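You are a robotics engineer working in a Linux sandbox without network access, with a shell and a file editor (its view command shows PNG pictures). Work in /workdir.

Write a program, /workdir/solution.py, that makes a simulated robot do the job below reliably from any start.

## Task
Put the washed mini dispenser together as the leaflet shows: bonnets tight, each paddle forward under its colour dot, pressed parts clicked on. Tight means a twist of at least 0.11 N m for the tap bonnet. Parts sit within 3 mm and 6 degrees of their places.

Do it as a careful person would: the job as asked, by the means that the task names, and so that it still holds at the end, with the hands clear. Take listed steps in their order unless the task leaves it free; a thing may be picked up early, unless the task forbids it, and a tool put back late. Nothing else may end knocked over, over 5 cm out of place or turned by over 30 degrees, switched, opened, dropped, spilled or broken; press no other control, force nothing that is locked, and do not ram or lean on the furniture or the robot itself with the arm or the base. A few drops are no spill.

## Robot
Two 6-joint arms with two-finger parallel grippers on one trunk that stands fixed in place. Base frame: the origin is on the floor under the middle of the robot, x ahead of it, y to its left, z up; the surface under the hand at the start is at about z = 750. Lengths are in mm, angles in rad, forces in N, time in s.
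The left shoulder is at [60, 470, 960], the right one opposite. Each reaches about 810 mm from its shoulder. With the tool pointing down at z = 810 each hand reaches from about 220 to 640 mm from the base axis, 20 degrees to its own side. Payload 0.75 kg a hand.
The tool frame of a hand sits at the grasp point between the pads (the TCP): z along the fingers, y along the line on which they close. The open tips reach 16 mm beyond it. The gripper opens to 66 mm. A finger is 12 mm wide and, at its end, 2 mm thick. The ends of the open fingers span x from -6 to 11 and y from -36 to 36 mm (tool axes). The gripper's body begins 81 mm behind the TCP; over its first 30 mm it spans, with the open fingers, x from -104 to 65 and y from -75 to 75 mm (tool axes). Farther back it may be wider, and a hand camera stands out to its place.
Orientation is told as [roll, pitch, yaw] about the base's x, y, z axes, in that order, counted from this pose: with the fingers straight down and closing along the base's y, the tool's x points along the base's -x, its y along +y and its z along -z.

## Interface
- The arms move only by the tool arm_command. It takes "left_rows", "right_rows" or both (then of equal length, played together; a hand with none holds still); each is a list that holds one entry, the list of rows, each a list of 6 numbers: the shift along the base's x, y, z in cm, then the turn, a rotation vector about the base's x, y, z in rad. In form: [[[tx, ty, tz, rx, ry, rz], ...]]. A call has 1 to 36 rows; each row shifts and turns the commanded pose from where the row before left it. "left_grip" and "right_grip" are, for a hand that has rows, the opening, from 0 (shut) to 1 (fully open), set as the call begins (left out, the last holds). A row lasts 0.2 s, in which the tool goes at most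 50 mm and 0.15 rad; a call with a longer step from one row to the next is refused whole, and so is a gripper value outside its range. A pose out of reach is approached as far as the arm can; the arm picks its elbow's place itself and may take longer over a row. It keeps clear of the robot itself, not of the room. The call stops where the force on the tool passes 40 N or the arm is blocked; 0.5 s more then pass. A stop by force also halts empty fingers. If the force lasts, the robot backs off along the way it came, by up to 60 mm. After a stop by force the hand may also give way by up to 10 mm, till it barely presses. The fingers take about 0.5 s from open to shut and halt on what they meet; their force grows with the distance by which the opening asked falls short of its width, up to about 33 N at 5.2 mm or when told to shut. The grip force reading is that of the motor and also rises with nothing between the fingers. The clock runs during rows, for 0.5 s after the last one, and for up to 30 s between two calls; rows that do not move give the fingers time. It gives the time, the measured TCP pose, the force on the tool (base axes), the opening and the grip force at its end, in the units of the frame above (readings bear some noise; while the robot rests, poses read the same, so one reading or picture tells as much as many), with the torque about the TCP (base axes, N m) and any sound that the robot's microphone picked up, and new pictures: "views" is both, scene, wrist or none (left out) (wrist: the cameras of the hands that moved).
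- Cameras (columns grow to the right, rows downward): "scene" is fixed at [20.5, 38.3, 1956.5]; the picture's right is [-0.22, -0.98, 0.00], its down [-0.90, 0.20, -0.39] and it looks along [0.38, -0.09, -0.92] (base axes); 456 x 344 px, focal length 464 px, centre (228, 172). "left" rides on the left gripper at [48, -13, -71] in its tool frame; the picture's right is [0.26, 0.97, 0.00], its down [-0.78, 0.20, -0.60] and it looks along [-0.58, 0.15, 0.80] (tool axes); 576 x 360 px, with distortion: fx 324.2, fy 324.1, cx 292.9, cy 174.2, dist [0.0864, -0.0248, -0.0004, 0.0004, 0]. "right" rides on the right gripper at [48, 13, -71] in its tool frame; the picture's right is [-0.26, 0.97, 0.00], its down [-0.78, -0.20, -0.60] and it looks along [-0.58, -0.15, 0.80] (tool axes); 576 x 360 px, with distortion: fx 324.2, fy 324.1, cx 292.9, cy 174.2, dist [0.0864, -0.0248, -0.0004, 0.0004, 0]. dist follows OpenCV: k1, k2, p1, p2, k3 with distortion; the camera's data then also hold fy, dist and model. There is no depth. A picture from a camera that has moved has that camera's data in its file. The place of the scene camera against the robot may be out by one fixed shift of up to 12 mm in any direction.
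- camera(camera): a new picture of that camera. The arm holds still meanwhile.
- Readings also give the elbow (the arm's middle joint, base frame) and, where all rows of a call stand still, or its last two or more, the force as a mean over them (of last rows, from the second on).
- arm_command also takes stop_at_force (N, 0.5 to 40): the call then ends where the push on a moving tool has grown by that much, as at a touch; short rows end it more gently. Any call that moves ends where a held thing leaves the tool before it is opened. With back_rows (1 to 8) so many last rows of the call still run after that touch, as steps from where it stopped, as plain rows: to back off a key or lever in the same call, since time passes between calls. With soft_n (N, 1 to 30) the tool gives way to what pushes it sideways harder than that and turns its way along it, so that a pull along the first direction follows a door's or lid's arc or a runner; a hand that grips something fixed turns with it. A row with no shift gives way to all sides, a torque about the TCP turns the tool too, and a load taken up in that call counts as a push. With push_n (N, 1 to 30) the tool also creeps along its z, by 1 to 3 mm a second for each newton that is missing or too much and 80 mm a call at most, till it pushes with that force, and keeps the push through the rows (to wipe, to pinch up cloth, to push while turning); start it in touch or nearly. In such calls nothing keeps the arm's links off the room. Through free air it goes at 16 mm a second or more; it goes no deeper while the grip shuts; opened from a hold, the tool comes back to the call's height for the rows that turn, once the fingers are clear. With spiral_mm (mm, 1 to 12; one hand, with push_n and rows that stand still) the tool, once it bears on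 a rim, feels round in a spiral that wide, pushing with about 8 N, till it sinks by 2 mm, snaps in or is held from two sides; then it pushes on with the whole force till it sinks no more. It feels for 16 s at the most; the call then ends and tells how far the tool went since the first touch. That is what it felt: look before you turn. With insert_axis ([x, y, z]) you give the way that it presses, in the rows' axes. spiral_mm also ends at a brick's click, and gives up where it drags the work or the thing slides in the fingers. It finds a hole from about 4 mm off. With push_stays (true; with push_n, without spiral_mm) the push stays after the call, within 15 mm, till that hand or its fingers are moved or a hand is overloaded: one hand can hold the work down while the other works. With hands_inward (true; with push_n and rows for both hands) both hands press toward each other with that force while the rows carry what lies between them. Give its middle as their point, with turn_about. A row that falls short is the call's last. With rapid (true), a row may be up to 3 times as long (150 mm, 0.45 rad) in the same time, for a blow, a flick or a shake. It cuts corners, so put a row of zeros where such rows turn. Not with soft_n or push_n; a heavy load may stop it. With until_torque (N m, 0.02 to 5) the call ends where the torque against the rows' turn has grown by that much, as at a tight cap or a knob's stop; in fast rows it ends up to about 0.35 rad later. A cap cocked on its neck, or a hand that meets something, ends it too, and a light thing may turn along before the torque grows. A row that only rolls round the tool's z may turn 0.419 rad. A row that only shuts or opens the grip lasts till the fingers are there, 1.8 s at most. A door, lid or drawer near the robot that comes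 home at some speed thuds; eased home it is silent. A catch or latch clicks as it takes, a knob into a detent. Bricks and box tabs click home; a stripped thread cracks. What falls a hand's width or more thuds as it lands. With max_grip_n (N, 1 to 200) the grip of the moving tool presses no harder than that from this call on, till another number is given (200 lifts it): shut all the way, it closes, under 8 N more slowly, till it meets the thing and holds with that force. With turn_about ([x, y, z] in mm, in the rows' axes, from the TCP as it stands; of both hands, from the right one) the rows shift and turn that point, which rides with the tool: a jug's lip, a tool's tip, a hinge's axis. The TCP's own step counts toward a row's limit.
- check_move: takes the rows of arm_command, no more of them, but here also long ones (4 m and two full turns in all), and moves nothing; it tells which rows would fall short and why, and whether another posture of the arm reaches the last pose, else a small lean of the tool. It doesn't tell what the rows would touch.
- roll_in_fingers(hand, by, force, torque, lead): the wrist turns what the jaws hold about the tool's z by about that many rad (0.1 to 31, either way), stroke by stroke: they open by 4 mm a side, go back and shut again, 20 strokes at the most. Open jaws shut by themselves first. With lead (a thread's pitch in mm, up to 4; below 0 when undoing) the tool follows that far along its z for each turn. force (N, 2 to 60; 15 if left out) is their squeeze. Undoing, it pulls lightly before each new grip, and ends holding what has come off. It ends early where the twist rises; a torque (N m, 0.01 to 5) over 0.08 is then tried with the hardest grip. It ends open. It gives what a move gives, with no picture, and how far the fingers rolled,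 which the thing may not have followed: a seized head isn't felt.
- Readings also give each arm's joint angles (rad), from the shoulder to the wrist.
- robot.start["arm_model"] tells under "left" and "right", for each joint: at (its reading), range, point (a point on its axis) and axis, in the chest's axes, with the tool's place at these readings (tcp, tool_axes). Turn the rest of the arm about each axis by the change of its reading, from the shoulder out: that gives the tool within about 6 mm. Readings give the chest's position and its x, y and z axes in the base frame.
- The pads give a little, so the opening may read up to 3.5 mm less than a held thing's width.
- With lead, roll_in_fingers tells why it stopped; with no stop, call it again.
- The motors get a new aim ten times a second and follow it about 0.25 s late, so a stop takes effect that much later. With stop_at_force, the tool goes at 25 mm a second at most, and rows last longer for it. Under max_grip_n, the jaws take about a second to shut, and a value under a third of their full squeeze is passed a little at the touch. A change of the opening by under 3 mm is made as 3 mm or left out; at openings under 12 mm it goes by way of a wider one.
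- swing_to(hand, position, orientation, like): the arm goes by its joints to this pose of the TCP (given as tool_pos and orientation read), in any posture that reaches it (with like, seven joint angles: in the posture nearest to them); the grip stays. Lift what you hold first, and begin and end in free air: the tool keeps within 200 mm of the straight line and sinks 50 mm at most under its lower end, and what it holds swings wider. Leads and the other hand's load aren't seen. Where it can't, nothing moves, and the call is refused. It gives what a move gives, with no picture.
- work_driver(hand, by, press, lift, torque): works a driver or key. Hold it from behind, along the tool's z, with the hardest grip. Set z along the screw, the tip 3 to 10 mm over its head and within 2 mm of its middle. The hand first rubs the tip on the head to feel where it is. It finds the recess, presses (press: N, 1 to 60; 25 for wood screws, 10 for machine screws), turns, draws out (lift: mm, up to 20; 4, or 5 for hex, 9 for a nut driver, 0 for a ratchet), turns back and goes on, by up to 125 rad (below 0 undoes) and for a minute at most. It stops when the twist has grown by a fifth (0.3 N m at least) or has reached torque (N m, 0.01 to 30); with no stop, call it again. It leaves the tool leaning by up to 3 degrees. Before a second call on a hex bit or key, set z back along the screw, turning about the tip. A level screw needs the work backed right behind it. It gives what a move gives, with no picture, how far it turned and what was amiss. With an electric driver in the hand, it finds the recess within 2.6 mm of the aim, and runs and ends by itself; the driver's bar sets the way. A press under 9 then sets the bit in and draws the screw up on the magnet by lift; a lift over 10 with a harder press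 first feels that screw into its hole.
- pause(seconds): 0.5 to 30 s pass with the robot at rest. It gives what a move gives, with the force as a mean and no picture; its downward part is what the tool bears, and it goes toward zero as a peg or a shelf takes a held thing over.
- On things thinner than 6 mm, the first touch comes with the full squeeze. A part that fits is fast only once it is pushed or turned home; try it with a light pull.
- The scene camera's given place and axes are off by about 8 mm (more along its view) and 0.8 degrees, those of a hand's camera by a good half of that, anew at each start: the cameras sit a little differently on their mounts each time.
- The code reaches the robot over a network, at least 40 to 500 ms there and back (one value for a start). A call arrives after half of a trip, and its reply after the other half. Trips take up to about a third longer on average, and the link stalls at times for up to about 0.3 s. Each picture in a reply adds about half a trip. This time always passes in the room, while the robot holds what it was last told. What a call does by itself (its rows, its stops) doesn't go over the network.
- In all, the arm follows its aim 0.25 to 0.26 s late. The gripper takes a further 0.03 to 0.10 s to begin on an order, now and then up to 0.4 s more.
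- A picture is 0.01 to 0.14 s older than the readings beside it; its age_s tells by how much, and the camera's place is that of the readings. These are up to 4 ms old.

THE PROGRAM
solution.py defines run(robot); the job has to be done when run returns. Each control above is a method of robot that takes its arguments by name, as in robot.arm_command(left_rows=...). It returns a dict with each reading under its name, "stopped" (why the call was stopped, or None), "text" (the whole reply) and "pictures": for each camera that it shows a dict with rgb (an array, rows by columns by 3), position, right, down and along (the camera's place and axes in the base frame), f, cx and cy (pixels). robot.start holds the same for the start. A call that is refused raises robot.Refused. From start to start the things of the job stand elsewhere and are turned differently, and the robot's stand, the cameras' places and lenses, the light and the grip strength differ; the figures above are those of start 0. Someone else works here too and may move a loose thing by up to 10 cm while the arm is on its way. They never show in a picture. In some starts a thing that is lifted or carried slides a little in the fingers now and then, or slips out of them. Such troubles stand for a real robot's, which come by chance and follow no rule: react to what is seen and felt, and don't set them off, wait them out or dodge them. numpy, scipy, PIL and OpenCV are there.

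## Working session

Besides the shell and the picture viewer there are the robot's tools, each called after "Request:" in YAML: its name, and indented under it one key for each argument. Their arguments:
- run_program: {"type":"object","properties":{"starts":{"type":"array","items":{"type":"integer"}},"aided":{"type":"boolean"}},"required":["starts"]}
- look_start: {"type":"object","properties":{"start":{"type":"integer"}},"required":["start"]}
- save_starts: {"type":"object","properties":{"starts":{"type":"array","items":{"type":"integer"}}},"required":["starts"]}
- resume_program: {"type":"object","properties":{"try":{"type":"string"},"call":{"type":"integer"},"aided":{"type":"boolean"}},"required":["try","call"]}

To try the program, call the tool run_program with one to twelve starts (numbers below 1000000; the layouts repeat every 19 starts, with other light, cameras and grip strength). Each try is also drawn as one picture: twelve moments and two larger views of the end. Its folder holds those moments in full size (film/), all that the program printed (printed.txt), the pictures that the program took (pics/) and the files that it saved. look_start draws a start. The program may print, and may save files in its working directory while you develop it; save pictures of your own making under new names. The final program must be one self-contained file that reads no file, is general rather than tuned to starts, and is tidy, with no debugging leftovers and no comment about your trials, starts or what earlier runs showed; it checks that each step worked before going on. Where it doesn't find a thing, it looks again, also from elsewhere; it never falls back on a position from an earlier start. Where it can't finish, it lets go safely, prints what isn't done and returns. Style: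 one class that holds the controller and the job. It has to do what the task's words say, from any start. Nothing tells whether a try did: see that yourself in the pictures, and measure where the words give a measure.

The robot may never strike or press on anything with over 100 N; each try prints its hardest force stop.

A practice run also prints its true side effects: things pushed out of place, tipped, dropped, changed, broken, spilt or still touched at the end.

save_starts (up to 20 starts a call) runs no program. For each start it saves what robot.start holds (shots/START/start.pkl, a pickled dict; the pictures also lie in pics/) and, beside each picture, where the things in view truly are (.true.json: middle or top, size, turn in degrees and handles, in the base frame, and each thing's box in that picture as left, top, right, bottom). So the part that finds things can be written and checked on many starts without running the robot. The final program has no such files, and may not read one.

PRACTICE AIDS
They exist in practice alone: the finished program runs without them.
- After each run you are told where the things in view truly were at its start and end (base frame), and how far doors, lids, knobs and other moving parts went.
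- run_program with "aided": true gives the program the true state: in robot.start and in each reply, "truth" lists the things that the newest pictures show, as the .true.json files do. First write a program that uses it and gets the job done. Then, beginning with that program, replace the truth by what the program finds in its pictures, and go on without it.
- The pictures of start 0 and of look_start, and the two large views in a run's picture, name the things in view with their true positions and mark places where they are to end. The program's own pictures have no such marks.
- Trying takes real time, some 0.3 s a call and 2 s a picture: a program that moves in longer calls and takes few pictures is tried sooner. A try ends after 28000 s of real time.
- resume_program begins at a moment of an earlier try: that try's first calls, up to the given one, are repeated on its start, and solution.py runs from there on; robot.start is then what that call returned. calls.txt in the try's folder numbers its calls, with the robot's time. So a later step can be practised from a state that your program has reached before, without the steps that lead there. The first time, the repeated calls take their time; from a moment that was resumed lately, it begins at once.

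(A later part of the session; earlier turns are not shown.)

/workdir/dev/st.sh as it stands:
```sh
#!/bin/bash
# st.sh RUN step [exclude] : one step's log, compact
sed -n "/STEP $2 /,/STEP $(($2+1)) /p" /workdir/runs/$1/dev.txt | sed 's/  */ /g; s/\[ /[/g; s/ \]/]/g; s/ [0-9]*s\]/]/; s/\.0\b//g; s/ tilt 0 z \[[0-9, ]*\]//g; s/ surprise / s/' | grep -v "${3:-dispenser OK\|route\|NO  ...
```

```bash
cd /workdir && for r in runs/044_*; do echo $r $(grep -c "] stroke " $r/dev.txt); done; grep "stroke\|STEP 1[0-3]\|] bonnet\|misfit bonnet" runs/044_start313/dev.txt | sed 's/F \[[^]]*\]//; s/lag \[[^]]*\]//; s/Tz [^ ]*//; s/  */ /g' | cut -c1-190
```

```text
runs/044_start308 36
runs/044_start313 33
runs/044_start315 36
runs/044_start318 37
runs/044_start320 36
runs/044_start321 36
[542 2503s] STEP 10 bonnet
[566 2631s] misfit bonnet [-0.69 -0.1 6.86 0.08 -0.32 -0.05] False <[372.0, -41.0, 929.0] yaw 80.0 tilt 0 z [916.0, 942.0]> <[461.0, -93.0, 870.0] yaw -93.0 tilt 0 z [750.0, 989.0]>
[566 2631s] strokes [('r', 14, 11.1), ('r', 17, 9.7), ('r', 16, 8.4), ('r', 15, 7.9), ('r', 14, 8.2), ('r', 14, 7.8), ('r', 14, 7.4), ('r', 13, 8.3), ('r', 11, 7.7), ('r', 9, 5.8), ('l', 0, 
[568 2639s] bonnet [-0.86 -0.34 6.9 0.08 -0.26 -0.05]
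[572 2689s] stroke 0 6.0 twist 0.03 off [-1.38 -1.18 22.43] <[372.0, -42.0, 929.0] yaw -23.0 tilt 0 z [915.0, 942.0]> <[460.0, -94.0, 870.0] yaw -92.0 tilt 0 z [750.0, 989.0]> w 31.8 q3 1.01
[575 2728s] stroke 1 5.4 twist 0.08 off [-0.15 -1.98 29.39] <[372.0, -42.0, 928.0] yaw -127.0 tilt 0 z [915.0, 941.0]> <[460.0, -94.0, 870.0] yaw -92.0 tilt 0 z [750.0, 989.0]> w 31.8 q3 1.0
[578 2768s] stroke 2 4.8 twist 0.05 off [-0.21 -2.06 27.29] <[372.0, -42.0, 927.0] yaw 131.0 tilt 0 z [914.0, 940.0]> <[460.0, -94.0, 870.0] yaw -92.0 tilt 0 z [750.0, 989.0]> w 31.8 q3 1.00
[581 2812s] stroke 3 4.3 twist 0.05 off [-1.36 -0.74 24.76] <[372.0, -42.0, 927.0] yaw 26.0 tilt 0 z [914.0, 940.0]> <[460.0, -94.0, 870.0] yaw -92.0 tilt 0 z [750.0, 989.0]> w 32.1 q3 1.00 
[583 2828s] bonnet [-0.26 -0.14 4.02 -0.02 -0.25 0. ]
[586 2865s] stroke 4 3.7 twist 0.01 off [-1.9 0.44 21.53] <[371.0, -43.0, 926.0] yaw -76.0 tilt 0 z [913.0, 939.0]> <[460.0, -94.0, 870.0] yaw -92.0 tilt 0 z [750.0, 989.0]> w 31.4 q3 1.01 
[589 2914s] stroke 5 3.1 twist 0.06 off [-0.78 -0.92 26.69] <[371.0, -42.0, 926.0] yaw -180.0 tilt 0 z [913.0, 939.0]> <[460.0, -94.0, 870.0] yaw -92.0 tilt 0 z [750.0, 989.0]> w 32.2 q3 1.0
[592 2963s] stroke 6 2.5 twist 0.04 off [-1.26 0.26 24.14] <[371.0, -42.0, 925.0] yaw 77.0 tilt 0 z [912.0, 938.0]> <[460.0, -94.0, 870.0] yaw -92.0 tilt 0 z [750.0, 989.0]> w 31.4 q3 1.01 
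[595 3018s] stroke 7 2.0 twist 0.09 off [-1.31 -0.94 22.05] <[371.0, -43.0, 924.0] yaw -27.0 tilt 0 z [911.0, 938.0]> <[460.0, -94.0, 870.0] yaw -92.0 tilt 0 z [750.0, 989.0]> w 32.2 q3 1.01
[597 3035s] bonnet [-0.97 -0.51 2.68 0.11 -0.19 0. ]
[601 3087s] stroke 8 1.4 twist 0.04 off [ 0.02 -1.2 19.83] <[371.0, -42.0, 924.0] yaw -133.0 tilt 0 z [911.0, 937.0]> <[459.0, -94.0, 870.0] yaw -92.0 tilt 0 z [750.0, 989.0]> w 31.4 q3 1.01
[604 3136s] stroke 9 0.8 twist 0.03 off [-1.41 1.24 23.67] <[371.0, -41.0, 923.0] yaw 123.0 tilt 0 z [910.0, 936.0]> <[459.0, -93.0, 870.0] yaw -93.0 tilt 0 z [750.0, 989.0]> w 32.2 q3 1.01 
[606 3166s] stroke 10 0.2 twist 0.10 off [-0.56 0.37 24.08] <[371.0, -41.0, 923.0] yaw 91.0 tilt 0 z [910.0, 936.0]> <[459.0, -93.0, 870.0] yaw -93.0 tilt 0 z [750.0, 989.0]> w 31.4 q3 0.99 
[608 3187s] stroke 11 0.0 twist 0.22 off [-0.73 0.25 25.13] <[371.0, -41.0, 923.0] yaw 68.0 tilt 0 z [910.0, 936.0]> <[459.0, -93.0, 870.0] yaw -93.0 tilt 0 z [750.0, 989.0]> w 31.4 q3 0.99 
[610 3196s] bonnet [-0.63 -0.45 0.83 0.15 0.02 0. ]
[613 3225s] stroke 12 -0.1 twist 0.29 off [-0.13 0.62 19.34] <[371.0, -41.0, 923.0] yaw 66.0 tilt 0 z [910.0, 936.0]> <[459.0, -93.0, 870.0] yaw -93.0 tilt 0 z [750.0, 989.0]> w 31.5 q3 0.98
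[615 3240s] bonnet [-0.3 -0.13 0.05 -0.02 -0.14 -0. ]
[618 3272s] stroke 13 -0.2 twist 0.24 off [ 0.5 0.17 19.21] <[371.0, -41.0, 923.0] yaw 66.0 tilt 0 z [910.0, 936.0]> <[459.0, -93.0, 870.0] yaw -93.0 tilt 0 z [750.0, 989.0]> w 31.4 q3 0.99 
[620 3285s] bonnet [-0.32 -0.2 0.28 -0.08 -0.25 -0. ]
[623 3314s] stroke 14 -0.4 twist 0.23 off [ 0.18 0.13 18.13] <[371.0, -41.0, 923.0] yaw 65.0 tilt 0 z [910.0, 936.0]> <[459.0, -93.0, 870.0] yaw -93.0 tilt 0 z [750.0, 989.0]> w 31.4 q3 0.98
[625 3328s] bonnet [-0.12 -0.12 0.41 -0.02 -0.08 0. ]
[627 3337s] misfit bonnet [-0.12 -0.12 0.41 -0.02 -0.08 0. ] True <[371.0, -41.0, 923.0] yaw 66.0 tilt 0 z [910.0, 936.0]> <[459.0, -93.0, 870.0] yaw -93.0 tilt 0 z [750.0, 989.0]>
[627 3337s] STEP 11 bonnet
[650 3457s] misfit bonnet [-0.44 -0.24 6.73 0.06 0.15 -0.17] False <[366.0, -136.0, 929.0] yaw 65.0 tilt 0 z [916.0, 942.0]> <[459.0, -93.0, 870.0] yaw -93.0 tilt 0 z [750.0, 989.0]>
[650 3457s] strokes [('r', 11, 11.1), ('r', 17, 11.0), ('r', 17, 10.4), ('r', 17, 9.9), ('r', 17, 9.5), ('r', 17, 9.3), ('r', 17, 9.0), ('r', 17, 8.7), ('r', 13, 8.0), ('r', 9, 6.0), ('l', 0
[652 3465s] bonnet [-0.47 -0.29 6.68 0.08 0.19 -0.17]
[655 3496s] stroke 0 6.0 twist 0.06 off [-0.65 0.78 22.89] <[366.0, -136.0, 929.0] yaw -14.0 tilt 0 z [916.0, 942.0]> <[459.0, -93.0, 870.0] yaw -93.0 tilt 0 z [750.0, 989.0]> w 32.2 q3 1.48
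[657 3531s] stroke 1 5.6 twist 0.09 off [-0.78 0.96 26.74] <[366.0, -136.0, 928.0] yaw -93.0 tilt 0 z [915.0, 941.0]> <[459.0, -93.0, 870.0] yaw -93.0 tilt 0 z [750.0, 989.0]> w 31.8 q3 1.47
[659 3572s] stroke 2 5.1 twist 0.07 off [-1.1 1.01 26.34] <[366.0, -136.0, 928.0] yaw -174.0 tilt 0 z [915.0, 941.0]> <[459.0, -93.0, 870.0] yaw -93.0 tilt 0 z [750.0, 989.0]> w 31.6 q3 1.48
[661 3612s] stroke 3 4.7 twist 0.03 off [ 0.31 0.66 26.95] <[366.0, -136.0, 927.0] yaw 106.0 tilt 0 z [914.0, 940.0]> <[459.0, -93.0, 870.0] yaw -93.0 tilt 0 z [750.0, 989.0]> w 32.2 q3 1.48
[663 3625s] bonnet [-0.26 -0.06 4.68 -0.08 -0.01 0. ]
[666 3659s] stroke 4 4.2 twist 0.03 off [-0.63 0.68 20.08] <[366.0, -136.0, 927.0] yaw 27.0 tilt 0 z [914.0, 940.0]> <[459.0, -93.0, 870.0] yaw -93.0 tilt 0 z [750.0, 989.0]> w 31.5 q3 1.48 
[668 3698s] stroke 5 3.8 twist 0.04 off [ 0.27 0.48 23.81] <[366.0, -136.0, 926.0] yaw -54.0 tilt 0 z [913.0, 939.0]> <[458.0, -93.0, 870.0] yaw -93.0 tilt 0 z [750.0, 989.0]> w 31.6 q3 1.48
[670 3733s] stroke 6 3.3 twist 0.06 off [ 0.31 0.53 25.15] <[366.0, -136.0, 926.0] yaw -133.0 tilt 0 z [913.0, 939.0]> <[458.0, -93.0, 870.0] yaw -93.0 tilt 0 z [750.0, 989.0]> w 32.2 q3 1.4
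[672 3767s] stroke 7 2.9 twist 0.01 off [ 0.58 0.21 26.1 ] <[366.0, -136.0, 926.0] yaw 151.0 tilt 0 z [913.0, 939.0]> <[458.0, -93.0, 870.0] yaw -93.0 tilt 0 z [750.0, 989.0]> w 31.4 q3 1.48
[674 3780s] bonnet [-0.11 -0.02 2.93 0.13 0.09 -0. ]
[677 3808s] stroke 8 2.4 twist 0.04 off [ 0.84 -0.22 20.24] <[366.0, -136.0, 925.0] yaw 70.0 tilt 0 z [912.0, 938.0]> <[458.0, -93.0, 870.0] yaw -93.0 tilt 0 z [750.0, 989.0]> w 31.9 q3 1.48
[679 3839s] stroke 9 2.0 twist 0.04 off [ 0.87 -0.17 24.31] <[365.0, -136.0, 925.0] yaw -9.0 tilt 0 z [912.0, 938.0]> <[458.0, -93.0, 870.0] yaw -93.0 tilt 0 z [750.0, 989.0]> w 32.1 q3 1.49
[681 3875s] stroke 10 1.6 twist 0.10 off [ 0.76 0.33 24. ] <[365.0, -136.0, 924.0] yaw -88.0 tilt 0 z [911.0, 937.0]> <[458.0, -93.0, 870.0] yaw -93.0 tilt 0 z [750.0, 989.0]> w 31.4 q3 1.49
[683 3912s] stroke 11 1.1 twist 0.07 off [ 0.21 1.08 24.01] <[366.0, -136.0, 924.0] yaw -167.0 tilt 0 z [911.0, 937.0]> <[458.0, -93.0, 870.0] yaw -93.0 tilt 0 z [750.0, 989.0]> w 32.0 q3 1.
[685 3925s] bonnet [-0.09 0.02 1.09 0.09 0.11 -0. ]
[688 3958s] stroke 12 0.7 twist 0.04 off [-0.3 0.64 17.72] <[365.0, -136.0, 923.0] yaw 113.0 tilt 0 z [910.0, 936.0]> <[458.0, -93.0, 870.0] yaw -93.0 tilt 0 z [750.0, 989.0]> w 32.1 q3 1.49
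[690 3988s] stroke 13 0.2 twist 0.04 off [-0.21 0.14 20.61] <[365.0, -136.0, 923.0] yaw 81.0 tilt 0 z [910.0, 936.0]> <[458.0, -93.0, 870.0] yaw -93.0 tilt 0 z [750.0, 989.0]> w 31.4 q3 1.48
[692 4014s] stroke 14 0.0 twist 0.25 off [ 0.4 0.3 19.71] <[365.0, -136.0, 923.0] yaw 58.0 tilt 0 z [910.0, 936.0]> <[458.0, -93.0, 870.0] yaw -93.0 tilt 0 z [750.0, 989.0]> w 31.4 q3 1.48 
[694 4023s] bonnet [-0.08 0. 0.38 0.01 0.16 0. ]
[697 4043s] stroke 15 -0.1 twist 0.24 off [ 0.55 0.69 17.92] <[365.0, -136.0, 923.0] yaw 51.0 tilt 0 z [910.0, 936.0]> <[458.0, -93.0, 870.0] yaw -93.0 tilt 0 z [750.0, 989.0]> w 31.9 q3 1.4
[699 4052s] bonnet [-0.05 0.08 0.22 0.09 0.08 -0. ]
[700 4067s] stroke 16 -0.2 twist 0.24 off [ 1.27 0.81 18.42] <[365.0, -136.0, 923.0] yaw 51.0 tilt 0 z [910.0, 936.0]> <[458.0, -93.0, 870.0] yaw -93.0 tilt 0 z [750.0, 989.0]> w 31.9 q3 1.4
[702 4075s] bonnet [-0.45 -0.03 0.48 -0.07 -0.01 0. ]
[704 4098s] stroke 17 -0.4 twist 0.26 off [-0.47 0.68 16.67] <[365.0, -136.0, 923.0] yaw 51.0 tilt 0 z [910.0, 936.0]> <[458.0, -92.0, 870.0] yaw -93.0 tilt 0 z [750.0, 989.0]> w 31.9 q3 1.4
[706 4112s] bonnet [-0.66 0.04 0.5 -0.05 -0.05 0. ]
[708 4124s] misfit bonnet [-0.66 0.04 0.5 -0.05 -0.05 0. ] True <[365.0, -136.0, 923.0] yaw 51.0 tilt 0 z [910.0, 936.0]> <[458.0, -92.0, 870.0] yaw -93.0 tilt 0 z [750.0, 989.0]>
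[708 4124s] STEP 12 red paddle
[732 4272s] STEP 13 blue paddle
```

```bash
cd /workdir && dev/st.sh 044_start313 5 'dispenser OK\|route\|NO None\|spot \|] plan\|OK share' 400 | sed 's/F \[[^]]*\]//; s/lag \[[^]]*\]//; s/Tz [^ ]*//; s/  */ /g' | cut -c1-175 | head -150
```

```text
[243] STEP 5 grille
[243] relay right -inf 2.3615278256053616 [-165. 60. 0.] -10
[243] take right grille -1.3 lean 8
[248] at grasp [0.94 -0.04 0.71 0.16 -0.07 -0.55]
[249] width 6.8 33.1
[251] spin merit -2.0315348787144885
[254] >> the right wrist leant on something, up to 15 N
[254] set w 6.8 q3 1.35 part [0.93 4.8 15.28 1.29 -0.51 0.09] <[299, -32, 771] yaw 80 tilt 1 z [763, 780]> 
[255] >> the right wrist leant on something, up to 21 N
[255] set w 6.8 q3 1.35 part [1.95 4.87 15.1 1.29 -0.77 0.01] <[300, -32, 771] yaw 80 tilt 1 z [762, 780]> 
[256] >> the right wrist leant on something, up to 22 N
[259] take right grille 2.4 lean 28
[266] at grasp [-0.3 -0.13 -0.95 -0.47 0.03 -0.15]
[267] width 6.8 33.7
[269] spin merit 1.7019346730884806
[271] seen w 6.8 q3 1.77 part [0.78 -2.66 28.15 -1.58 0.35 -1.07] <[372, -97, 810] yaw 87 tilt 3 z [801, 819]> 
[274] seen w 6.8 q3 1.77 part [0.69 -0.45 11.26 -0.52 -0.12 -0.5] <[372, -96, 794] yaw 87 tilt 2 z [786, 802]> 
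[276] settled w 6.8 q3 1.78 part [-0.19 0.09 9.64 -0.38 -0.1 0.02] <[371, -96, 792] yaw 88 tilt 1 z [784, 800]> 
[277] lower 8 0 0 w 6.9 q3 1.78 part [-0.37 1.11 4.23 -0.02 -0.29 0.38] <[372, -96, 787] yaw 88 tilt 2 z [777, 797]> 
[278] lower 8 0 0 w 6.9 q3 1.78 part [-0.45 0.83 3.61 -0.04 -0.2 0.48] <[372, -95, 786] yaw 88 tilt 3 z [775, 797]> 
[279] lower 8 2.5 0 w 7 q3 1.78 part [-0.51 1.31 1.06 -0.04 -0.12 0.84] <[372, -96, 784] yaw 88 tilt 5 z [771, 797]> 
[283] pic 70 right grille NO share 0.47 n 433 s2.4 step [-0.77 -2.01 -0.58 0.05 -0.33 -0.62]
[283] misfit grille [-0.52 0.83 -2.43 0.91 7.48 0.06] False <[372, -96, 779] yaw 88 tilt 8 z [762, 797]> <[461, -93, 870] yaw -93>
[283] take right grille 1.8 lean 28
[289] at grasp [0.12 1.1 -0.44 -0.48 -0.19 0.36]
[290] width 7.5 33.6
[292] spin merit -0.6207650648158234
[294] pic 73 right pan NO share 0.45 n 259 s3 step [-0.51 -1.41 -0.75 0.11 -0.04 0.06]
[294] seen w 6.9 q3 1.80 part [-1.9 -1.01 29.02 -1.36 -0.16 -1.12] <[370, -97, 812] yaw 87 tilt 2 z [803, 820]> 
[297] pic 74 right pan NO share 0.54 n 253 s3.2 step [-0.67 -0.95 -1.06 0.02 -0.11 0.2]
[297] seen w 6.9 q3 1.80 part [0.4 -0.24 12.05 -0.7 -0.58 -0.31] <[373, -96, 795] yaw 88 tilt 2 z [787, 803]> 
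[298] settled w 6.9 q3 1.80 part [-0.31 0.26 8.72 -0.49 -0.63 -0.22] <[372, -96, 792] yaw 88 tilt 1 z [784, 800]> 
[299] lower 8 0 0 w 6.9 q3 1.80 part [0.29 1.17 5.36 -0.36 -0.85 0.14] <[373, -95, 789] yaw 88 tilt 1 z [780, 797]> 
[300] lower 8 0 0 w 6.9 q3 1.80 part [0.62 1.67 5.56 -0.47 -0.85 0.42] <[373, -95, 789] yaw 88 tilt 2 z [780, 797]> 
[301] lower 8 2.5 0 w 6.9 q3 1.80 part [0.82 2.56 5.23 -0.62 -0.73 0.88] <[374, -94, 789] yaw 88 tilt 2 z [780, 797]> 
[302] lower 8 2 [2.84 -1.64 0.] w 6.9 q3 1.80 part [0.89 1.78 5.02 -0.53 -0.5 1.01] <[374, -94, 789] yaw 89 tilt 2 z [780, 798]> 
[303] lower 8 2 [-0. -3.27 0.] w 6.9 q3 1.80 part [1.12 -0.49 5.05 -0.59 0.09 0.9] <[374, -96, 789] yaw 89 tilt 2 z [779, 798]> 
[304] lower 8 2 [-2.84 -1.64 0.] w 6.9 q3 1.80 part [-1.99 -1.73 2.66 -0.49 1.23 1.65] <[371, -97, 786] yaw 90 tilt 4 z [775, 798]> 
[305] lower 8 2.5 0 w 7 q3 1.80 part [-1.39 -0.09 1.78 -0.46 0.86 2.01] <[371, -97, 785] yaw 89 tilt 4 z [773, 798]> 
[309] pic 75 right grille NO share 0.50 n 430 s1.6 step [-0.52 -1.22 0.48 -0.21 0.07 -0.18]
[309] pic 75 right grille NO share 0.50 n 424 s2 step [-0.49 -1.23 -1.27 0.09 -1.91 -2.04]
[309] misfit grille [1.73 -1.96 -1.97 0.07 7.52 1.29] False <[371, -97, 779] yaw 89 tilt 9 z [762, 797]> <[461, -93, 870] yaw -93>
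[309] take right grille 1.1 lean 31
[314] at grasp [0.33 0.26 -0.43 0.25 0.4 -0.04]
[315] width 7.4 32.7
[317] spin merit -1.332371261306836
[319] seen w 6.9 q3 1.83 part [-0.65 -1.18 29.53 -2.12 0.15 -0.58] <[371, -98, 811] yaw 87 tilt 3 z [802, 820]> 
[322] seen w 6.9 q3 1.83 part [-0.84 -0.38 11.89 -0.49 -0.26 0.02] <[372, -97, 794] yaw 88 tilt 1 z [786, 801]> 
[324] settled w 6.9 q3 1.83 part [-0.39 -0.25 8.77 0.06 -0.9 -0.35] <[372, -97, 791] yaw 88 tilt 1 z [783, 799]> 
[325] lower 8 0 0 w 6.9 q3 1.83 part [1.14 2.46 6.19 -0.07 -1.31 0.48] <[374, -95, 789] yaw 88 tilt 1 z [781, 797]> 
[326] lower 8 0 0 w 6.9 q3 1.83 part [1.25 2.61 5.97 -0.3 -1.05 0.74] <[374, -95, 789] yaw 88 tilt 1 z [781, 797]> 
[327] lower 8 2.5 0 w 6.9 q3 1.83 part [1.85 2.76 6.3 -0.47 -1.1 0.73] <[375, -94, 789] yaw 88 tilt 2 z [781, 797]> 
[328] lower 8 2 [2.84 -1.64 0.] w 6.9 q3 1.83 part [2.02 2.66 5.95 -0.53 -0.92 1.] <[375, -94, 789] yaw 88 tilt 2 z [780, 797]> 
[329] lower 8 2 [-0. -3.27 0.] w 6.9 q3 1.82 part [1.4 -0.12 5.9 -1.18 0.38 0.93] <[374, -97, 789] yaw 89 tilt 3 z [779, 798]> 
[330] lower 8 2 [-2.84 -1.64 0.] w 6.9 q3 1.82 part [0.45 -0.24 5.4 -1.36 0.82 1.28] <[374, -97, 789] yaw 89 tilt 4 z [779, 799]> 
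[331] lower 8 2 [-2.84 1.64 0.] w 6.9 q3 1.82 part [0.68 -0.65 5.52 -1.42 0.92 1.26] <[373, -97, 789] yaw 89 tilt 4 z [779, 799]> 
[332] lower 8 2 [0. 3.27 0.] w 6.9 q3 1.82 part [0.92 3.22 4.91 -1.29 0.01 1.78] <[374, -94, 789] yaw 89 tilt 4 z [778, 799]> 
[333] lower 8 5 0 w 7 q3 1.82 part [1.1 3.52 5.03 -1.35 0.01 1.93] <[374, -93, 789] yaw 89 tilt 5 z [778, 800]> 
[334] lower 8 2 [2.84 1.64 0.] w 7 q3 1.82 part [2.01 3.45 5.11 -1.39 -0.05 1.96] <[374, -93, 789] yaw 89 tilt 5 z [778, 800]> 
[335] lower 8 7.5 0 w 6.9 q3 1.82 part [1.71 3.23 5.32 -1.71 0.4 2.08] <[374, -94, 789] yaw 89 tilt 6 z [777, 801]> 
[336] spin merit -0.05177922573280336
[338] seen w 6.9 q3 1.82 part [0.9 -0.89 30.29 -6.03 0.7 -0.71] <[372, -98, 812] yaw 87 tilt 7 z [801, 823]> 
[341] seen w 6.9 q3 1.79 part [1.39 -0.06 11.65 -1.01 0.07 0.47] <[373, -97, 794] yaw 88 tilt 2 z [786, 802]> 
[343] settled w 6.9 q3 1.79 part [-0.05 0.35 9.63 -0.79 -0.16 0.05] <[372, -96, 792] yaw 88 tilt 2 z [785, 800]> 
[344] lower 8 0 0 w 6.9 q3 1.79 part [0.16 1.94 5.2 -0.63 -0.33 0.64] <[373, -95, 788] yaw 88 tilt 2 z [779, 797]> 
[345] lower 8 0 0 w 7 q3 1.79 part [-0.27 1.21 2.84 -0.53 0.27 1.35] <[372, -95, 786] yaw 89 tilt 3 z [774, 797]> 
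[346] lower 8 0 0 w 7.1 q3 1.79 part [-0.73 1.56 2.18 -0.63 0.48 1.71] <[372, -95, 785] yaw 89 tilt 4 z [773, 797]> 
[347] lower 8 2.5 0 w 7.1 q3 1.79 part [-0.73 1.57 2.18 -0.63 0.5 1.76] <[372, -95, 785] yaw 89 tilt 4 z [772, 797]> 
[348] lower 8 5 0 w 7.2 q3 1.79 part [-1.66 0.73 -0.45 -0.38 0.97 2.15] <[371, -96, 782] yaw 89 tilt 6 z [768, 797]> 
[352] pic 82 right grille NO share 0.46 n 440 s1.2 step [-1.31 0.28 0.21 -0.09 -0.61 0.45]
[352] misfit grille [-1.2 -1.21 -1.9 0.49 7.8 1.36] False <[371, -96, 779] yaw 89 tilt 8 z [762, 797]> <[461, -93, 870] yaw -93>
[352] take right grille -2.2 lean 28
[357] at grasp [-0.13 0.41 0.07 0.23 0.58 -0.41]
[358] width 7.5 32.5
[360] spin merit 0.15951594991034668
[362] seen w 6.9 q3 1.81 part [-1.18 -0.4 30.09 -1.57 0.03 -0.46] <[370, -97, 812] yaw 87 tilt 2 z [803, 820]> 
[365] seen w 6.9 q3 1.80 part [1.26 0.18 11.72 -1.17 -0.03 0.22] <[373, -96, 794] yaw 88 tilt 2 z [786, 802]> 
[367] settled w 6.8 q3 1.80 part [-0.4 -0.32 8.74 -0.74 -0.03 -0.05] <[371, -97, 791] yaw 88 tilt 1 z [783, 799]> 
[368] lower 8 0 0 w 7 q3 1.80 part [-0.52 0.72 3.48 -0.42 -0.12 0.48] <[371, -96, 786] yaw 88 tilt 3 z [775, 797]> 
[369] lower 8 0 0 w 7.1 q3 1.80 part [-0.16 1.57 2.9 -0.33 -0.37 0.64] <[372, -96, 786] yaw 87 tilt 3 z [774, 797]> 
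[370] lower 8 2.5 0 w 7.1 q3 1.80 part [0.19 1.38 2.29 -0.46 -0.07 1.08] <[372, -96, 785] yaw 88 tilt 4 z [772, 797]> 
[371] lower 8 2 [2.84 -1.64 0.] w 7.1 q3 1.81 part [0.76 0.37 1.18 -0.45 0.06 1.07] <[372, -96, 784] yaw 88 tilt 5 z [771, 797]> 
[375] pic 87 right grille NO share 0.49 n 436 s1.7 step [-0.24 -1.07 -0.82 0.02 -0.52 1.29]
[375] misfit grille [0.38 0.39 -2.6 0.57 7.68 0.12] False <[372, -96, 779] yaw 88 tilt 8 z [762, 796]> <[461, -93, 870] yaw -93>
[375] take right grille -4.2 lean 28
[380] at grasp [-0.61 -0.05 -1.15 -0.31 0.04 0.03]
[381] width 7.5 33.8
[383] pic 89 right grille NO share 0.37 n 368 s3.4 step [-0.47 -1.41 0.56 0.67 -2.06 3.63]
[383] spin merit -0.5521064819853905
[385] seen w 6.9 q3 1.80 part [-0.8 -1.19 29.65 -1.58 0.23 -0.55] <[371, -98, 812] yaw 87 tilt 2 z [803, 820]> 
[388] seen w 6.9 q3 1.80 part [-0.45 -1.27 10.62 -0.72 0.06 0.02] <[372, -98, 793] yaw 88 tilt 1 z [785, 801]> 
[390] settled w 6.9 q3 1.80 part [-0.65 -0.09 8.76 -0.66 0.03 0.7] <[372, -96, 792] yaw 88 tilt 1 z [784, 799]> 
[391] lower 8 0 0 w 6.9 q3 1.80 part [0.14 2.83 5.78 -0.56 -0.52 1.46] <[373, -95, 788] yaw 89 tilt 1 z [780, 797]> 
[392] lower 8 0 0 w 6.9 q3 1.80 part [0.92 2.19 5.36 -0.77 -0.23 1.66] <[373, -95, 788] yaw 89 tilt 2 z [779, 797]> 
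[393] lower 8 2.5 0 w 6.9 q3 1.80 part [1.34 2.45 5.4 -1. -0.14 1.88] <[374, -95, 788] yaw 89 tilt 2 z [779, 798]> 
[394] lower 8 2 [2.84 -1.64 0.] w 6.9 q3 1.80 part [1.24 2.47 5.36 -0.98 0.01 2.18] <[374, -95, 788] yaw 89 tilt 3 z [779, 798]> 
[395] lower 8 2 [-0. -3.27 0.] w 6.9 q3 1.80 part [0.72 1.02 5.43 -1.03 0.44 2.04] <[373, -96, 788] yaw 89 tilt 3 z [778, 798]> 
[396] lower 8 2 [-2.84 -1.64 0.] w 7 q3 1.80 part [-1.26 -0.18 2.83 -1.23 1.41 2.5] <[371, -97, 786] yaw 90 tilt 5 z [774, 799]> 
[397] lower 8 2.5 0 w 7.1 q3 1.80 part [-0.33 0.98 1.29 -1.28 1.14 2.78] <[372, -96, 784] yaw 89 tilt 6 z [770, 799]> 
[401] pic 92 right grille NO share 0.47 n 444 s1.7 step [-1.67 -0.02 0.21 -0.19 -0.96 1.03]
[401] pic 92 right grille NO share 0.61 n 430 s3.6 step [-1.62 -0.14 -2.03 -0.16 -3.75 -3.67]
[401] misfit grille [-0.89 -1.19 -2.2 0.53 7.87 0.98] False <[371, -96, 779] yaw 89 tilt 8 z [762, 797]> <[461, -93, 870] yaw -93>
[401] take left grille -6.6 lean 45
[409] at grasp [-0.86 0.34 -1.55 0.67 -0.25 -0.34]
[410] width 7.5 33
[412] spin merit -1.167448932992384
[414] pic 95 left pan NO share 0.77 n 101 s6.5 step [3.83 2.11 -0.98 -0.09 0.38 0.35]
[414] seen w 6.8 q3 0.77 part [-0.1 0.64 30.15 -0.7 0.77 1.66] <[372, -93, 811] yaw 90 tilt 2 z [802, 820]> 
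[417] seen w 6.8 q3 0.78 part [0.08 -0.84 10.81 0.32 0.56 0.77] <[373, -94, 793] yaw 89 tilt 1 z [784, 801]> 
[419] settled w 6.8 q3 0.79 part [-0.63 -0.04 7.08 0.49 -0.18 0.03] <[373, -93, 789] yaw 88> 
[420] lower 8 0 0 w 6.8 q3 0.79 part [2.78 -2. 7.59 0.07 0.3 -0.43] <[375, -95, 789] yaw 88 tilt 1 z [781, 796]> 
[421] lower 8 2.5 0 w 6.8 q3 0.78 part [2.26 -2.12 7.52 -0.45 0.06 -0.22] <[375, -95, 789] yaw 88 tilt 1 z [781, 797]> 
[422] lower 8 2 [2.84 -1.64 0.] w 6.8 q3 0.78 part [2.83 -3.35 7.05 -0.62 0.11 -0.48] <[376, -96, 789] yaw 88 tilt 1 z [781, 797]> 
[423] lower 8 2 [-0. -3.27 0.] w 6.8 q3 0.77 part [2.9 -3.85 7.51 -1. 0.17 -0.36] <[376, -97, 789] yaw 88 tilt 2 z [780, 797]> 
[424] lower 8 2 [-2.84 -1.64 0.] w 6.8 q3 0.77 part [1.49 -3.65 7.26 -1.52 -0. -0.25] <[374, -96, 789] yaw 88 tilt 2 z [780, 798]> 
[425] lower 8 2 [-2.84 1.64 0.] w 7 q3 0.77 part [-1.2 -0.43 5.75 -1.99 -0.6 0.66] <[371, -93, 787] yaw 89 tilt 4 z [776, 798]> 
[426] lower 8 5 0 w 7 q3 0.77 part [0.46 -1.31 5.13 -2.19 -0.43 0.39] <[373, -94, 787] yaw 88 tilt 4 z [776, 798]> 
[427] lower 8 2 [0. 3.27 0.] w 7 q3 0.77 part [0.13 -0.22 6. -2.48 -0.53 0.78] <[372, -93, 787] yaw 89 tilt 4 z [776, 798]> 
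[428] lower 8 2 [2.84 1.64 0.] w 7 q3 0.77 part [0.55 -1.08 5.27 -2.64 -0.42 0.58] <[373, -94, 787] yaw 88 tilt 4 z [776, 798]> 
[429] lower 8 7.5 0 w 7 q3 0.78 part [0.38 -1.22 4.66 -3.1 -0.14 0.56] <[373, -94, 787] yaw 88 tilt 4 z [776, 798]> 
[430] spin merit -0.46718238852643523
[432] seen w 6.9 q3 0.81 part [1.86 0.96 25.46 0.16 1.25 1.45] <[374, -90, 809] yaw 90 tilt 1 z [800, 817]> 
[435] seen w 6.8 q3 0.82 part [-1.12 2.04 7.2 -0.03 -0.08 0.75] <[371, -89, 790] yaw 89 tilt 1 z [783, 798]> 
[441] settled w 6.8 q3 0.82 part [0.57 1.49 6.26 0.1 -0.6 -0.28] <[372, -91, 790] yaw 88 tilt 1 z [781, 798]> 
[442] lower 8 0 0 w 6.8 q3 0.81 part [0.08 -0.7 0.36 0.49 -0.17 -0.54] <[372, -92, 783] yaw 88> 
[446] misfit grille [0.98 -0.03 0.67 0.26 -0.05 -0.68] False <[373, -92, 783] yaw 87> <[461, -93, 870] yaw -93>
[452] misfit pan [-1.63 -1.13 0.06 -0.43 0.21 -0.54] False <[372, -91, 770] yaw -93> <[461, -93, 870] yaw -93>
[452] CHECKPOINT done 5 grille 452
[452] STEP 6 plunger
```

```bash
cd /workdir && for r in 308 318 320 321; do echo == $r; dev/st.sh 044_start$r 5 'dispenser OK\|route\|NO None\|spot \|] plan\|OK share\|spin merit\|] seen' 400 | sed 's/F \[[^]]*\]//; s/lag \[[^]]*\]//; s/Tz [^ ]*//; s/  */ /g' | cut -c1-165; done
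```

```text
== 308
[221] STEP 5 grille
[221] relay right -inf -0.6260104718102144 [-200. 70. 0.] -55
[221] take right grille 7 lean 0
[227] at grasp [0.02 0.67 -0.49 -0.12 0.35 -0.18]
[228] width 6.9 32.5
[233] set w 6.9 q3 1.50 part [-1.21 -1.43 3.37 0.37 0.02 0.08] <[350, -77, 760] yaw 35 tilt 1 z [753, 767]> 
[234] set w 6.9 q3 1.50 part [-0.16 -0.14 0.04 0.68 -0.23 0.18] <[351, -76, 757] yaw 35 tilt 1 z [750, 764]> 
[238] take right grille -0.5 lean 31
[244] at grasp [1.1 0.86 1.36 0.09 -0.22 0.36]
[245] width 6.9 32.8
[252] settled w 6.9 q3 1.77 part [0.22 -0.01 10.12 -1.26 -0.27 0.02] <[467, -148, 791] yaw 90 tilt 1 z [783, 798]> 
[253] lower 8 0 0 w 6.9 q3 1.77 part [0.76 1.27 6.48 -1.11 -0.6 0.47] <[468, -147, 788] yaw 90 tilt 2 z [780, 796]> 
[254] lower 8 0 0 w 6.9 q3 1.77 part [0.75 1.12 4.81 -1.1 -0.33 0.83] <[468, -147, 787] yaw 90 tilt 4 z [779, 796]> 
[255] lower 8 2.5 0 w 6.9 q3 1.77 part [0.29 0.38 2.41 -0.96 -0.12 0.81] <[468, -147, 786] yaw 91 tilt 7 z [776, 796]> 
[256] lower 8 2.5 0 w 6.9 q3 1.77 part [0.54 0.67 2.71 -0.99 -0.16 0.81] <[468, -147, 786] yaw 91 tilt 7 z [776, 796]> 
[257] lower 8 2 [2.84 -1.64 0.] w 6.9 q3 1.77 part [0.76 0.71 2.73 -0.78 -0.21 0.89] <[468, -147, 786] yaw 91 tilt 7 z [776, 796]> 
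[258] lower 8 2 [-0. -3.27 0.] w 6.9 q3 1.77 part [0.47 0.78 2.99 -0.88 -0.07 0.88] <[468, -147, 786] yaw 91 tilt 7 z [776, 796]> 
[259] lower 8 2 [-2.84 -1.64 0.] w 6.9 q3 1.77 part [-1.61 -1.14 1.89 -0.74 0.79 0.7] <[467, -148, 786] yaw 90 tilt 8 z [776, 796]> 
[263] pic 66 right grille NO share 0.52 n 411 s3.4 step [0.14 2.55 -1.13 0.37 2.07 1.22]
[263] pic 66 right grille NO share 0.64 n 426 s4.2 step [-1.19 2.71 -6.25 -3.02 0.84 1.02]
[263] misfit grille [-1.86 -0.68 5.67 -7.05 -0.29 0.02] False <[466, -148, 786] yaw 90 tilt 7 z [776, 796]> <[554, -144, 870] yaw -89>
[263] take right grille -2 lean 31
[269] at grasp [-0.49 0.2 1.13 -0.4 -0.57 0.22]
[270] width 6.9 33.2
[275] set w 6.9 q3 1.25 part [-0.65 0.6 5.55 -0.02 -0.26 -0.07] <[351, -76, 764] yaw 35> 
[276] set w 6.9 q3 1.25 part [-0.56 0.59 -0.39 -0.14 -0.45 0.4] <[351, -76, 757] yaw 35> 
[284] take right grille 0.2 lean 28
[290] at grasp [1.31 -0.54 1.98 0.06 -0.01 0.42]
[291] width 6.9 33
[304] settled w 6.9 q3 1.75 part [-0.18 1.06 8.84 -0.27 -0.18 0.37] <[462, -146, 791] yaw 91> 
[305] lower 8 0 0 w 6.9 q3 1.76 part [-0.64 0.48 1. 0.02 -0.15 0.43] <[461, -147, 783] yaw 91> 
[309] misfit grille [-1.32 1.31 0.94 -0.13 -0.06 0.19] False <[461, -145, 783] yaw 91> <[554, -144, 870] yaw -89>
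[313] misfit pan [-3.23 -1.41 -1.2 -0.36 0.24 -0.4] False <[462, -147, 770] yaw -89> <[554, -144, 870] yaw -89>
[313] tool merit -0.6520383998256027 [0.97 0.68 1.7 -0.91 0.82 2.03] 38.00000000000001
[315] push in 2 [-1.14 0.16 0.32 0.05 0.08 -0.25] <[465, -147, 770] yaw -89> <[554, -144, 870] yaw -89> w 0 q3 1.70 
[316] push in 6 [-0.31 0.01 0.63 -0.04 0.16 -0.13] <[465, -147, 770] yaw -89> <[554, -144, 870] yaw -89> w 0 q3 1.70 
[318] pic 79 right pan NO share 0.66 n 343 s2 step [-0.88 0.2 2.95 -0.11 -0.24 0.16]
[318] misfit pan [4.66 -5.56 -2.24 -0.34 0.11 -0.29] True <[465, -147, 770] yaw -89> <[554, -144, 870] yaw -89>
[318] tool merit 3.2247728921266425 [0.97 0.68 1.7 -0.91 0.82 2.03] 38.00000000000001
[320] push in 2 [-0.93 -0.18 0.46 -0.01 0.26 -0.37] <[465, -147, 770] yaw -89> <[554, -144, 870] yaw -89> w 0 q3 1.70 
[321] push in 6 [-0.84 0.1 0.61 0.19 0.22 -0.59] <[465, -147, 770] yaw -89> <[554, -144, 870] yaw -89> w 0 q3 1.70 
[323] pic 80 right pan NO share 0.68 n 342 s2 step [-1.44 0.18 2.52 0.02 -0.46 0.38]
[323] misfit pan [-0.93 0.02 -0.01 0.05 0.02 -0.26] True <[465, -147, 770] yaw -89> <[554, -144, 870] yaw -89>
[323] CHECKPOINT done 5 grille 323
[323] STEP 6 plunger
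== 318
[233] STEP 5 grille
[233] relay right -inf -4.933984243262961 [-220. 70. 0.] -25.000000000000004
[233] take right grille 6.7 lean 0
[238] at grasp [0.54 0.22 -0.66 0.05 -0.07 0.12]
[239] width 6.7 32.7
[243] set w 6.7 q3 1.25 part [-0.48 -0.84 3.47 -0.25 -0.17 -0.03] <[333, -23, 760] yaw -115 tilt 1 z [752, 767]> 
[244] set w 6.7 q3 1.25 part [0.37 -0.17 0.36 -0.11 -0.37 0.03] <[334, -22, 757] yaw -115 tilt 1 z [750, 764]> 
[248] take right grille -4.2 lean 38
[253] at grasp [0.07 -0.4 -0.25 -0.15 -0.33 -0.18]
[254] width 6.7 32.6
[266] settled w 6.7 q3 1.65 part [-0.22 0.05 8.92 -0.46 1.45 0.49] <[461, -92, 795] yaw -89 tilt 2 z [786, 805]> 
[267] lower 8 0 0 w 6.7 q3 1.65 part [1.27 2.71 6.6 -0.49 0.43 0.81] <[463, -89, 794] yaw -89 tilt 4 z [782, 805]> 
[268] lower 8 0 0 w 6.7 q3 1.65 part [1.46 2.75 6.79 -0.56 0.45 0.84] <[463, -89, 794] yaw -89 tilt 4 z [782, 805]> 
[269] lower 8 2.5 0 w 6.7 q3 1.65 part [1.96 2.86 7.23 -0.72 0.33 0.73] <[463, -89, 794] yaw -89 tilt 4 z [782, 805]> 
[270] lower 8 2 [2.84 -1.64 0.] w 6.7 q3 1.65 part [1.97 2.84 6.47 -0.68 0.38 0.73] <[463, -89, 794] yaw -89 tilt 4 z [782, 805]> 
[271] lower 8 2 [-0. -3.27 0.] w 6.7 q3 1.65 part [0.01 -2.02 1.58 -0.52 2.06 0.58] <[462, -93, 788] yaw -89 tilt 1 z [781, 796]> 
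[275] pic 67 right grille NO share 0.64 n 405 s1 step [-0.18 0.58 1.13 -0.32 0.16 0.16]
[275] pic 67 right grille NO share 0.70 n 378 s1.4 step [-1.23 -1.31 -1.39 0.24 -1.13 -0.48]
[275] misfit grille [3.01 -3.64 -2.46 -0.86 3.25 0.37] False <[461, -94, 783] yaw -89> <[549, -91, 870] yaw -90>
[275] take right grille -1.8 lean 38
[280] at grasp [0.62 0.45 0.9 0.63 0.2 -0.1]
[281] width 6.7 32.3
[288] pic 71 right pan NO share 0.48 n 162 s1.5 step [-0.51 0.3 -0.19 0.01 -0.02 -0.05]
[291] settled w 6.7 q3 1.67 part [-0.05 0.34 9.3 -0.49 0.04 0.4] <[461, -92, 795] yaw -90 tilt 3 z [784, 806]> 
[292] lower 8 0 0 w 6.7 q3 1.67 part [-0.23 -0.01 2.64 0.05 -0.09 0.63] <[461, -93, 788] yaw -89 tilt 3 z [777, 799]> 
[293] lower 8 0 0 w 6.7 q3 1.67 part [-0.17 -0.88 0.99 0.37 -0.16 0.53] <[461, -93, 787] yaw -89 tilt 3 z [776, 798]> 
[297] pic 72 right dispenser NO share 0.64 n 22 s1 step [-0.18 0.3 -0.49 -0.01 0.03 0.]
[297] pic 72 right dispenser NO share 0.64 n 22 s0.4 step [-0.3 -0.03 -0.59 -0. 0.03 -0.01]
[297] pic 72 right dispenser NO share 0.68 n 19 s0.5 step [-0.92 -0.45 -2.36 0.04 0.2 -0.07]
[297] misfit grille [-0.31 -1. -2.27 -0.46 3.02 0.75] False <[460, -93, 783] yaw -89> <[549, -91, 870] yaw -90>
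[299] pic 73 right pan NO share 0.59 n 289 s1.4 step [-0.64 -0.07 -0.41 -0.01 0.04 -0.09]
[299] pic 73 right pan NO share 0.58 n 288 s1.5 step [-0.95 0.12 0.08 0.01 0.09 -0.1]
[299] pic 73 right pan NO share 0.59 n 288 s1.4 step [-0.94 0.11 0.07 0.01 0.1 -0.1]
[301] misfit pan [-1.22 0.75 3.14 0.25 -3.24 -0.04] False <[460, -93, 770] yaw -90> <[549, -91, 870] yaw -90>
[301] tool merit 2.6437210774353312 [0.89 0.7 1.51 -0.39 0.76 1.21] 21
[303] push in 2 [-2.24 1.04 -0.85 0.16 0.16 -0.15] <[460, -93, 770] yaw -90> <[549, -91, 870] yaw -90> w 0 q3 1.51 
[304] push in 6 [-2.38 1.18 -0.3 0.08 0.31 -0.17] <[461, -93, 770] yaw -90> <[549, -91, 870] yaw -90> w 0 q3 1.51 
[306] pic 75 right grille NO share 0.49 n 334 s3 step [1.03 1.41 -2.13 -0.16 -0.55 0.6]
[306] pic 75 right pan NO share 0.70 n 311 s1.8 step [0.02 -0.16 -1. -0.74 0.38 0.18]
[306] misfit pan [1.3 -3.14 -2.65 1.34 0.4 -0.56] True <[460, -93, 770] yaw -90> <[549, -91, 870] yaw -90>
[306] CHECKPOINT done 5 grille 306
[306] STEP 6 plunger
== 320
[208] STEP 5 grille
[208] relay right -inf 1.3443573166221852 [-205. 10. 0.] -55
[208] take right grille 1.4 lean 8
[213] at grasp [0.93 0.08 0.05 0.36 -0.16 -0.37]
[214] width 6.8 32
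[219] set w 6.8 q3 1.66 part [-1.3 -1.34 4.38 -0.04 0.41 -0.] <[246, -33, 761] yaw 36 tilt 1 z [754, 769]> 
[220] set w 6.8 q3 1.66 part [-0.08 1.35 -0.27 0.6 0.13 -0.08] <[247, -30, 757] yaw 35 tilt 1 z [750, 764]> 
[224] take right grille 2 lean 28
[229] at grasp [0.05 0.1 -0.23 -0.33 -0.09 -0.22]
[230] width 6.8 32.2
[235] set w 6.8 q3 1.78 part [0.55 -0.06 5.53 0.23 0.31 -0.21] <[248, -30, 760] yaw 35 tilt 8 z [750, 771]> 
[236] set w 6.8 q3 1.78 part [1.42 0.44 -0.28 0.11 -0.14 -0.44] <[248, -29, 757] yaw 35> 
[244] take right grille 1.6 lean 28
[250] at grasp [-0.56 -0.27 -0.14 -0.03 -0.09 0.43]
[251] width 6.9 31.7
[265] settled w 6.8 q3 1.57 part [-0.4 0.59 8.94 0.14 -0.14 0.03] <[361, -39, 791] yaw -90> 
[266] lower 8 0 0 w 6.8 q3 1.57 part [-0.33 0.19 0.98 0.39 0.07 0.19] <[362, -39, 783] yaw -90 tilt 1 z [776, 791]> 
[270] misfit grille [-0.04 0.33 0.68 -0.21 -0.39 -0.1] False <[361, -40, 783] yaw -90> <[451, -40, 870] yaw -90>
[274] misfit pan [-1.06 0.04 -0. -0.25 0.18 -0.05] False <[361, -40, 770] yaw -90> <[451, -40, 870] yaw -90>
[274] CHECKPOINT done 5 grille 274
[274] STEP 6 plunger
== 321
[179] STEP 5 grille
[179] relay right -inf 2.8517339487563804 [-205. 20. 0.] -55
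[179] take right grille 6.9 lean 0
[185] at grasp [0.68 -0.07 -0.42 0.56 -0.04 -0.66]
[186] width 6.6 33
[190] set w 6.6 q3 1.26 part [-0.68 -0.82 1.87 0.11 0.52 -0.1] <[258, 19, 759] yaw 35 tilt 1 z [752, 767]> 
[191] set w 6.6 q3 1.26 part [-0.04 0.64 -0.71 0.32 0.43 -0.1] <[259, 21, 757] yaw 35 tilt 1 z [750, 764]> 
[195] take right grille 1.6 lean 28
[199] at grasp [0.8 -0.31 -1.41 -0.02 -0.25 -0.4]
[200] width 6.6 32.6
[205] pic 55 right grille NO share 0.49 n 336 s1.2 step [-0.08 -0.36 0.14 0.17 -0.02 -0.1]
[208] set w 6.6 q3 1.50 part [0.77 0.13 6.67 0.62 -0.5 0.37] <[261, 22, 760] yaw 36 tilt 7 z [750, 770]> 
[209] set w 6.6 q3 1.50 part [0.35 0.76 1.53 0.5 -0.63 0.14] <[260, 23, 757] yaw 36> 
[217] take right grille -0.2 lean 28
[221] at grasp [0.29 0.87 0.1 0.22 -0.2 -0.3]
[222] width 6.6 33
[232] settled w 6.6 q3 1.33 part [0.08 -0. 8.43 -0.63 0.11 0.15] <[376, 0, 791] yaw -89> 
[233] lower 8 0 0 w 7 q3 1.32 part [0.52 2.35 4.01 -0.59 -0.14 0.28] <[377, 2, 786] yaw -89 tilt 2 z [776, 796]> 
[234] lower 8 0 0 w 7 q3 1.32 part [0.34 1.58 2.83 -0.52 0.07 0.23] <[377, 2, 786] yaw -89 tilt 2 z [776, 796]> 
[235] lower 8 2.5 0 w 6.6 q3 1.32 part [0.95 2.2 3.6 -0.65 -0.05 0.19] <[377, 3, 786] yaw -89 tilt 2 z [776, 796]> 
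[236] lower 8 2 [2.84 -1.64 0.] w 7 q3 1.32 part [0.67 1.77 3.05 -0.5 0.2 0.17] <[377, 2, 786] yaw -89 tilt 2 z [776, 796]> 
[237] lower 8 2 [-0. -3.27 0.] w 6.6 q3 1.31 part [0.31 -2.18 -0.31 -0.34 1.19 -0.3] <[377, -2, 783] yaw -89> 
[241] misfit grille [-0.12 -0.88 0.73 -0.47 0.02 -0.14] False <[377, -1, 783] yaw -90> <[466, 1, 870] yaw -89>
[245] misfit pan [-0.47 -0.64 -0.65 -0.2 0.07 -0.08] False <[377, 0, 770] yaw -90> <[466, 1, 870] yaw -89>
[245] CHECKPOINT done 5 grille 245
[245] STEP 6 plunger
```

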